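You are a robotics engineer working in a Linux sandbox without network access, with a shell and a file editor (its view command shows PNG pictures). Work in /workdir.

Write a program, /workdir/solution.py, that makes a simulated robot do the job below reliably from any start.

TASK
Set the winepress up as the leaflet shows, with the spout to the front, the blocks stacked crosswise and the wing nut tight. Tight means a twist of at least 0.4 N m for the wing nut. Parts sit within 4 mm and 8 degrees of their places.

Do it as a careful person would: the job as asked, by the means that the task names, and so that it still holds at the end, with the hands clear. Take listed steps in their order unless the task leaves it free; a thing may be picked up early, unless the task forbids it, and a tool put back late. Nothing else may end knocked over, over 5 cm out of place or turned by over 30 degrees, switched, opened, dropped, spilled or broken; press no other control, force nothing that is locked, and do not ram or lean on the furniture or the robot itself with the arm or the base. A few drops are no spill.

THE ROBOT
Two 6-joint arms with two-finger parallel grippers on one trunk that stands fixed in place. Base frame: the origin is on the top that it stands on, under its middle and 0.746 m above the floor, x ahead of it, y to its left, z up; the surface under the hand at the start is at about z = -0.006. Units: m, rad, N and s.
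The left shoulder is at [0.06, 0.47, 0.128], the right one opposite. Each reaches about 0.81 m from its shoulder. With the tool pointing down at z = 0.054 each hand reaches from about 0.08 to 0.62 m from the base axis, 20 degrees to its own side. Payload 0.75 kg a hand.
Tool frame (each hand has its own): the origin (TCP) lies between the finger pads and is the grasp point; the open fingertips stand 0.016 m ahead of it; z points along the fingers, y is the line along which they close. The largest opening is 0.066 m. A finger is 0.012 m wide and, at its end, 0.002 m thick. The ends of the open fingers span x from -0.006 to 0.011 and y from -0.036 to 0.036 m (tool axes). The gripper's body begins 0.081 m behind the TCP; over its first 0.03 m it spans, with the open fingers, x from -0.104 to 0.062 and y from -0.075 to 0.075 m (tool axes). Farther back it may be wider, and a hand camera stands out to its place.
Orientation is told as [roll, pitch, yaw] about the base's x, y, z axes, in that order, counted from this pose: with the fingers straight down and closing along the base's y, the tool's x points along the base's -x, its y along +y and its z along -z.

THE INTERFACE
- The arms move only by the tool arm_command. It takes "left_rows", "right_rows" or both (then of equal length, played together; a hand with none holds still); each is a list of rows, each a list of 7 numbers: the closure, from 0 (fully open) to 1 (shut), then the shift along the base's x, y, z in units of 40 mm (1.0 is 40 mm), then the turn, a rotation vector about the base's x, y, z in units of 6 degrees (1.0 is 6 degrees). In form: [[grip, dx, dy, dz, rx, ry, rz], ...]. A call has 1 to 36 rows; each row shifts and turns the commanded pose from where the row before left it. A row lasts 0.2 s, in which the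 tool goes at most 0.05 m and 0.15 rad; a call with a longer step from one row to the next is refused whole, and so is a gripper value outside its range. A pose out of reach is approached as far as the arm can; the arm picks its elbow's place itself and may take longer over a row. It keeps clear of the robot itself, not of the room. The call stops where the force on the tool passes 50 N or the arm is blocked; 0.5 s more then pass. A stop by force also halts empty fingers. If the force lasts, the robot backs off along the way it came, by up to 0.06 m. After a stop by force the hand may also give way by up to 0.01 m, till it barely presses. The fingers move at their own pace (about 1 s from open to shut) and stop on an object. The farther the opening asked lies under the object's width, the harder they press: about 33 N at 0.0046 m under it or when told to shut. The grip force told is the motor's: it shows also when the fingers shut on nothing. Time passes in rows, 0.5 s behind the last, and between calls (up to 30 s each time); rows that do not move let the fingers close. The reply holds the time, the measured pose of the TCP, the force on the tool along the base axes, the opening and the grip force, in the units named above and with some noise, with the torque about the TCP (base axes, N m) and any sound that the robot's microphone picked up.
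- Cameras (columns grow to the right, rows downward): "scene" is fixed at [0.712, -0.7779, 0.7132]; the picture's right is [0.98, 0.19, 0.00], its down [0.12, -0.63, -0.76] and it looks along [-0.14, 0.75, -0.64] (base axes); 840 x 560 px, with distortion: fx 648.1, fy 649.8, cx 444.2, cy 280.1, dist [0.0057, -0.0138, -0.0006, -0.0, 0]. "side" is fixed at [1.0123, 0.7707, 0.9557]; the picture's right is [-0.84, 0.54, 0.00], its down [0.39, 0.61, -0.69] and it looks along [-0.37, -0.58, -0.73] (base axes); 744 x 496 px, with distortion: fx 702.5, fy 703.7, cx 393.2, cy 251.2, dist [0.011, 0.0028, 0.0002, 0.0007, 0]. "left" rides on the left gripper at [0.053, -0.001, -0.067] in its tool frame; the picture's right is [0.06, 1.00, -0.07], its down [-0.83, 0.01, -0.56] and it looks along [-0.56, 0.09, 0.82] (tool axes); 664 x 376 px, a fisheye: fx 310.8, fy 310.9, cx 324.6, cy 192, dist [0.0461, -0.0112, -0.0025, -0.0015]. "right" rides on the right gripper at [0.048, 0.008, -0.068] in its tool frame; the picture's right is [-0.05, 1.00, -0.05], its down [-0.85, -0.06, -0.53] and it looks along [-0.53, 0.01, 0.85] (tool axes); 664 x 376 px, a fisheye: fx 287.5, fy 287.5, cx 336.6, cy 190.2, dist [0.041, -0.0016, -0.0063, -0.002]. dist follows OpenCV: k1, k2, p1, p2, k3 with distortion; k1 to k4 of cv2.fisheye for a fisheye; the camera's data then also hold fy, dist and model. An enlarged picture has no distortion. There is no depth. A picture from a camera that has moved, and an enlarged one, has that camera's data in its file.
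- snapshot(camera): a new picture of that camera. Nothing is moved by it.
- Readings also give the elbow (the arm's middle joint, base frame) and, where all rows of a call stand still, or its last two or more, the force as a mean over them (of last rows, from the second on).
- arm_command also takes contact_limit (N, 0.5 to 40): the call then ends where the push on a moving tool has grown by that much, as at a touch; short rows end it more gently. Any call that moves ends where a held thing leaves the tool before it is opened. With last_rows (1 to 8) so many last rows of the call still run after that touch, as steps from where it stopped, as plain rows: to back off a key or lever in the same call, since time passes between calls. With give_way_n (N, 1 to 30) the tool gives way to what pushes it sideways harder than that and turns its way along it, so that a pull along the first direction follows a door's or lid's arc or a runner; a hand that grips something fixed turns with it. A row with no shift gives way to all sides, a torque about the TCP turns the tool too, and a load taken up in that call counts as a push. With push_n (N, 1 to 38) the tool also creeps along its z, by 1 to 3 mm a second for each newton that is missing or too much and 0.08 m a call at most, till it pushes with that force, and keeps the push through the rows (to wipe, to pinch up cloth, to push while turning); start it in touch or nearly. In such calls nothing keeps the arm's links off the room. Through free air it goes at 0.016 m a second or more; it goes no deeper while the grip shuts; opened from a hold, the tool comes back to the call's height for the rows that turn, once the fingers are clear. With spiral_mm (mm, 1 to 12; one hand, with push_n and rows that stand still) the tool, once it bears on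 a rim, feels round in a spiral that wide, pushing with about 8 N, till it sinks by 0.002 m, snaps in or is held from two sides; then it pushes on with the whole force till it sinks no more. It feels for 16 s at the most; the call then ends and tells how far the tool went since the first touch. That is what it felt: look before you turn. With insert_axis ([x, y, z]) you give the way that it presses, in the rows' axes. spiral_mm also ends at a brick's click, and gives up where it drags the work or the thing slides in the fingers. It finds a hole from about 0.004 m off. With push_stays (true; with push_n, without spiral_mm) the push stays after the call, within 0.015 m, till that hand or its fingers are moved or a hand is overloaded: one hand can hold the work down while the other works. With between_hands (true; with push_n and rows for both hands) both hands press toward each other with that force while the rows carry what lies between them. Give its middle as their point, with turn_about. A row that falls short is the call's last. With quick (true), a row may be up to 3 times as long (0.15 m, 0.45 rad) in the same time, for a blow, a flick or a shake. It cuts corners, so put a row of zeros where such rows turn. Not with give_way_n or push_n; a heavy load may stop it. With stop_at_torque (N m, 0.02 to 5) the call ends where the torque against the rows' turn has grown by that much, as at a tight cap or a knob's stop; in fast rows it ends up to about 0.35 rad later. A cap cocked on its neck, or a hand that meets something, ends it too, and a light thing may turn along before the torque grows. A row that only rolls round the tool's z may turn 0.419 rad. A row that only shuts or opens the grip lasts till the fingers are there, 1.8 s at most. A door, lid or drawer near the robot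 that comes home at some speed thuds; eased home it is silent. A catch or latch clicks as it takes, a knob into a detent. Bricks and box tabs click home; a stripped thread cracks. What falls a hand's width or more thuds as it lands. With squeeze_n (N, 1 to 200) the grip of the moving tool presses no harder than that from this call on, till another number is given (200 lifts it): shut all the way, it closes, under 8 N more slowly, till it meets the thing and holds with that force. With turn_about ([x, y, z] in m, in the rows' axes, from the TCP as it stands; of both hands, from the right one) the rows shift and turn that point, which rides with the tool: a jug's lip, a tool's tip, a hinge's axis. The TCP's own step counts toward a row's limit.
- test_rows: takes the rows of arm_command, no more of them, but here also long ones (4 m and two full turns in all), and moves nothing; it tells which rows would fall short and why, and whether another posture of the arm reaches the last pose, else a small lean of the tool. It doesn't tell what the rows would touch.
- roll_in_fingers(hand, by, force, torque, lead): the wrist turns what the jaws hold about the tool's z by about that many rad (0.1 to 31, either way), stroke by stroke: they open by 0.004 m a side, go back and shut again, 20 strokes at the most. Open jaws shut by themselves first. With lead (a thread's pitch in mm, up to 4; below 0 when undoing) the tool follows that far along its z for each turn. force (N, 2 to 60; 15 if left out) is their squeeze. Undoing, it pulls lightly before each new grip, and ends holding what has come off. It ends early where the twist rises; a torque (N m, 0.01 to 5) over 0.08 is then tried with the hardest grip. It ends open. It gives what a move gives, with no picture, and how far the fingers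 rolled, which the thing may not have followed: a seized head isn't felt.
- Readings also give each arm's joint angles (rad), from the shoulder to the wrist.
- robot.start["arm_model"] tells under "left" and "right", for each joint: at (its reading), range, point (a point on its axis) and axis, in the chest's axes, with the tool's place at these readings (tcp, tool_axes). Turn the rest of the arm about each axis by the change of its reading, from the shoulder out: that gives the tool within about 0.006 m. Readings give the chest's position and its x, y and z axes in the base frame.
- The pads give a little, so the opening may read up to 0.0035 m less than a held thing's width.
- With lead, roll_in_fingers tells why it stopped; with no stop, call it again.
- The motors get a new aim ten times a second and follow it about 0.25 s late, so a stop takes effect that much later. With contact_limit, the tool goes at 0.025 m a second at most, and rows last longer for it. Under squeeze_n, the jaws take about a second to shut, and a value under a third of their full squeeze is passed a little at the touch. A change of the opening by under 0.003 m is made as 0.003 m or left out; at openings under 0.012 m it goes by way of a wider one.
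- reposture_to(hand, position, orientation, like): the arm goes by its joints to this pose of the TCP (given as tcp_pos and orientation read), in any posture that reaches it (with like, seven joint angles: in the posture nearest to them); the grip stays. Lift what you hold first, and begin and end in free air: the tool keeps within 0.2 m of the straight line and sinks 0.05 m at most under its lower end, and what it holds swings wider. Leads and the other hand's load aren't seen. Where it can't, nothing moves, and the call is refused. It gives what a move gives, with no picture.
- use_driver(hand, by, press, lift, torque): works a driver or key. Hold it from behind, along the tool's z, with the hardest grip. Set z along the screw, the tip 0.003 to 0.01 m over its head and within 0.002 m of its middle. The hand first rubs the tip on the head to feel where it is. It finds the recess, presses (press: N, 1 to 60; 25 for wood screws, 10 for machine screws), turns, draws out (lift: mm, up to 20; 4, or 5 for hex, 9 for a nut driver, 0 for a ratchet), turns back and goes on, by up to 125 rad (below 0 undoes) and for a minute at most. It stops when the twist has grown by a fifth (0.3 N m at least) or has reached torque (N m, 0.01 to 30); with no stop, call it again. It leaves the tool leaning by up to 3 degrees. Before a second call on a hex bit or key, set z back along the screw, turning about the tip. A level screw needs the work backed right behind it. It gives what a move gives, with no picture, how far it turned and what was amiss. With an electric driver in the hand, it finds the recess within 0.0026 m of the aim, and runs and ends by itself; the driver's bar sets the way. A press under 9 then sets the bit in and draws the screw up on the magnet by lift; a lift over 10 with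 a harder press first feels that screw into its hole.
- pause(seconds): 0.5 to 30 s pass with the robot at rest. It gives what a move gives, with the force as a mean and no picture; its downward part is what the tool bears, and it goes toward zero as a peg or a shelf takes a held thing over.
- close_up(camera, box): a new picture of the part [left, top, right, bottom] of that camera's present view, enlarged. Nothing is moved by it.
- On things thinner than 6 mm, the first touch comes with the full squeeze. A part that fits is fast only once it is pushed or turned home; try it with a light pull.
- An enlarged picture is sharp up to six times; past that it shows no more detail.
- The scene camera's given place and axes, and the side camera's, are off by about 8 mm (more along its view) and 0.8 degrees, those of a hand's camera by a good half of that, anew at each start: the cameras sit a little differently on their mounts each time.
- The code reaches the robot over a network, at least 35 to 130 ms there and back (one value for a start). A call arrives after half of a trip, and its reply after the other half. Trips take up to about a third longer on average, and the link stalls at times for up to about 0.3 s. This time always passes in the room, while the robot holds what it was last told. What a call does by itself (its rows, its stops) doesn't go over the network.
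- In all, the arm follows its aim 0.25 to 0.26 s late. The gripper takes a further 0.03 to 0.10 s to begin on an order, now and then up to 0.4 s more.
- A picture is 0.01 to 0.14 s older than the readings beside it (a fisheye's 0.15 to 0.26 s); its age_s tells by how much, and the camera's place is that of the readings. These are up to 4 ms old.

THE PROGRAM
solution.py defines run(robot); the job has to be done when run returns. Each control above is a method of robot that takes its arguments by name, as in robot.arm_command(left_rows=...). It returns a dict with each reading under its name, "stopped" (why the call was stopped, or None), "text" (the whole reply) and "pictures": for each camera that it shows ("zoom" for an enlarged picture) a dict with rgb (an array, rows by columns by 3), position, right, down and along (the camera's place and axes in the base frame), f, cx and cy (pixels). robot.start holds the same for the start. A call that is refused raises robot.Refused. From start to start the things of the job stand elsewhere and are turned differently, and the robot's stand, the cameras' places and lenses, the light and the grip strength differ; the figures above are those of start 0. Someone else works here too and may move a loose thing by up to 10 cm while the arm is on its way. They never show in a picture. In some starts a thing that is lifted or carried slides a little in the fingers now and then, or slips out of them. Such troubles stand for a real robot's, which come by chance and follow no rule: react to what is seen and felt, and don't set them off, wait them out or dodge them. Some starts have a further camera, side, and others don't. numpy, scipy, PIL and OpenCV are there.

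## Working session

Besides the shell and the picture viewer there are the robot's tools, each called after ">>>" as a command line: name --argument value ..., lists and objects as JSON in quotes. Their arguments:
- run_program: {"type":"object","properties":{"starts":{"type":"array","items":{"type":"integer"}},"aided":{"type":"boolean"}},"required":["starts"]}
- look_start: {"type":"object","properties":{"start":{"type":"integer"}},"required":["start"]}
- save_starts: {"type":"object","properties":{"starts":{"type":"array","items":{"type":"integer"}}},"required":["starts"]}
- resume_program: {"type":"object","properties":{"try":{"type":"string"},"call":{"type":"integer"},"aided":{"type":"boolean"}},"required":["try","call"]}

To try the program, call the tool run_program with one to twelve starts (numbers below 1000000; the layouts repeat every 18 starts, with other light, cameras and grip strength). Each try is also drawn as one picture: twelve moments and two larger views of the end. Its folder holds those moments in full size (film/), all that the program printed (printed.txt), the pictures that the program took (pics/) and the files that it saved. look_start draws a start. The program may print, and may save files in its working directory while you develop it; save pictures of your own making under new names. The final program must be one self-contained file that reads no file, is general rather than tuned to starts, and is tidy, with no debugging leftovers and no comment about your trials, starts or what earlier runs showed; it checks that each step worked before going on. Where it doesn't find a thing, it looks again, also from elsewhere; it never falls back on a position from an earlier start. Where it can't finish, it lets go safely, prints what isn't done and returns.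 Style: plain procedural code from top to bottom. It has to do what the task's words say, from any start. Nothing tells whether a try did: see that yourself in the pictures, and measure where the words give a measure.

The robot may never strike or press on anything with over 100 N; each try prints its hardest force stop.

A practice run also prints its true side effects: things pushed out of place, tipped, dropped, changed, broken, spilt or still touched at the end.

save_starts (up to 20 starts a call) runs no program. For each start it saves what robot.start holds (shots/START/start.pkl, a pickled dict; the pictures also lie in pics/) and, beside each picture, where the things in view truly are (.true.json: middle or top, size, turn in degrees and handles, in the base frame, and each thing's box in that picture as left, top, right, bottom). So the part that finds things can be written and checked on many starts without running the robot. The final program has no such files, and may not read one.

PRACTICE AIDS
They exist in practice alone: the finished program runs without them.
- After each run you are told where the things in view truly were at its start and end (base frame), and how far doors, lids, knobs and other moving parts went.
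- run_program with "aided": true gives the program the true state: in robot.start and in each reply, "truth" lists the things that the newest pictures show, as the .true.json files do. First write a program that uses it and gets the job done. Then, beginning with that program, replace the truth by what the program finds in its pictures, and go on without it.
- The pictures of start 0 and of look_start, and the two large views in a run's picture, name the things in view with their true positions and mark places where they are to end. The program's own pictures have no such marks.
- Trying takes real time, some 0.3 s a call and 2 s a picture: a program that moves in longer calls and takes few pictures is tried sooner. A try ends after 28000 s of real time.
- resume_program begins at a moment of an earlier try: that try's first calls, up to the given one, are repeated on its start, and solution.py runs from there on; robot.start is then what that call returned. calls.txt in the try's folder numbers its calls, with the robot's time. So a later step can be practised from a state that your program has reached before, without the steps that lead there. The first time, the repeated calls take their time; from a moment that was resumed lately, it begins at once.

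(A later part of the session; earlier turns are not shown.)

View /workdir/runs/063_start310/film.png

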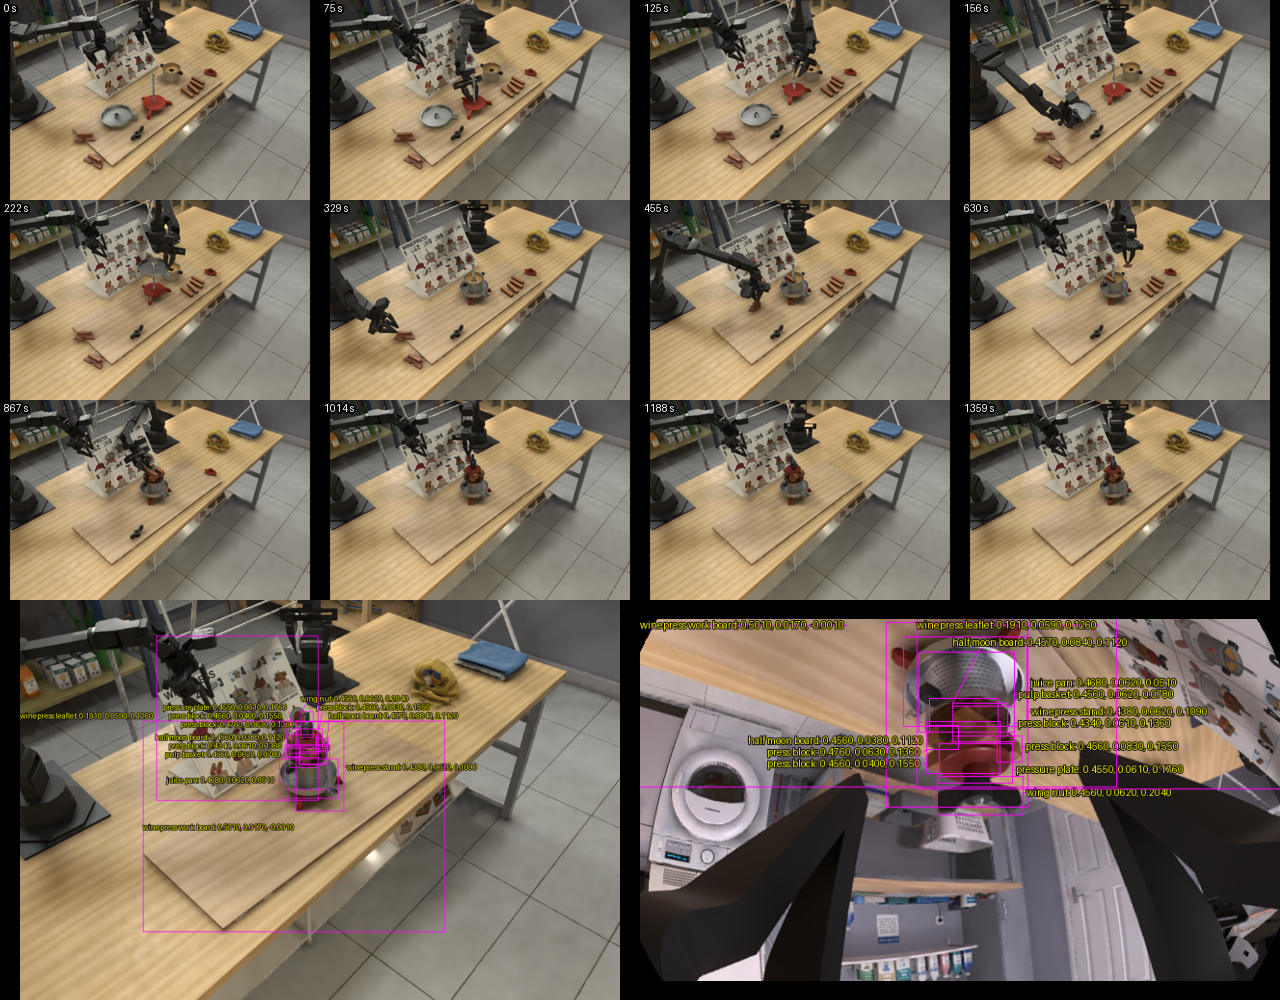

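```bash
cd /workdir && md5sum solution.py runs/063_start313/solution.py && grep -n "^import\|^from" solution.py && grep -c "truth\|pickle\|imwrite\|[^_]open(" solution.py
```

```text
40e4edbd56cdf240eaf0a62b62e954fb  solution.py
40e4edbd56cdf240eaf0a62b62e954fb  runs/063_start313/solution.py
6:from itertools import product
8:import cv2
9:import numpy as np
10:from scipy.spatial import cKDTree
11:from scipy.spatial.transform import Rotation
0
```

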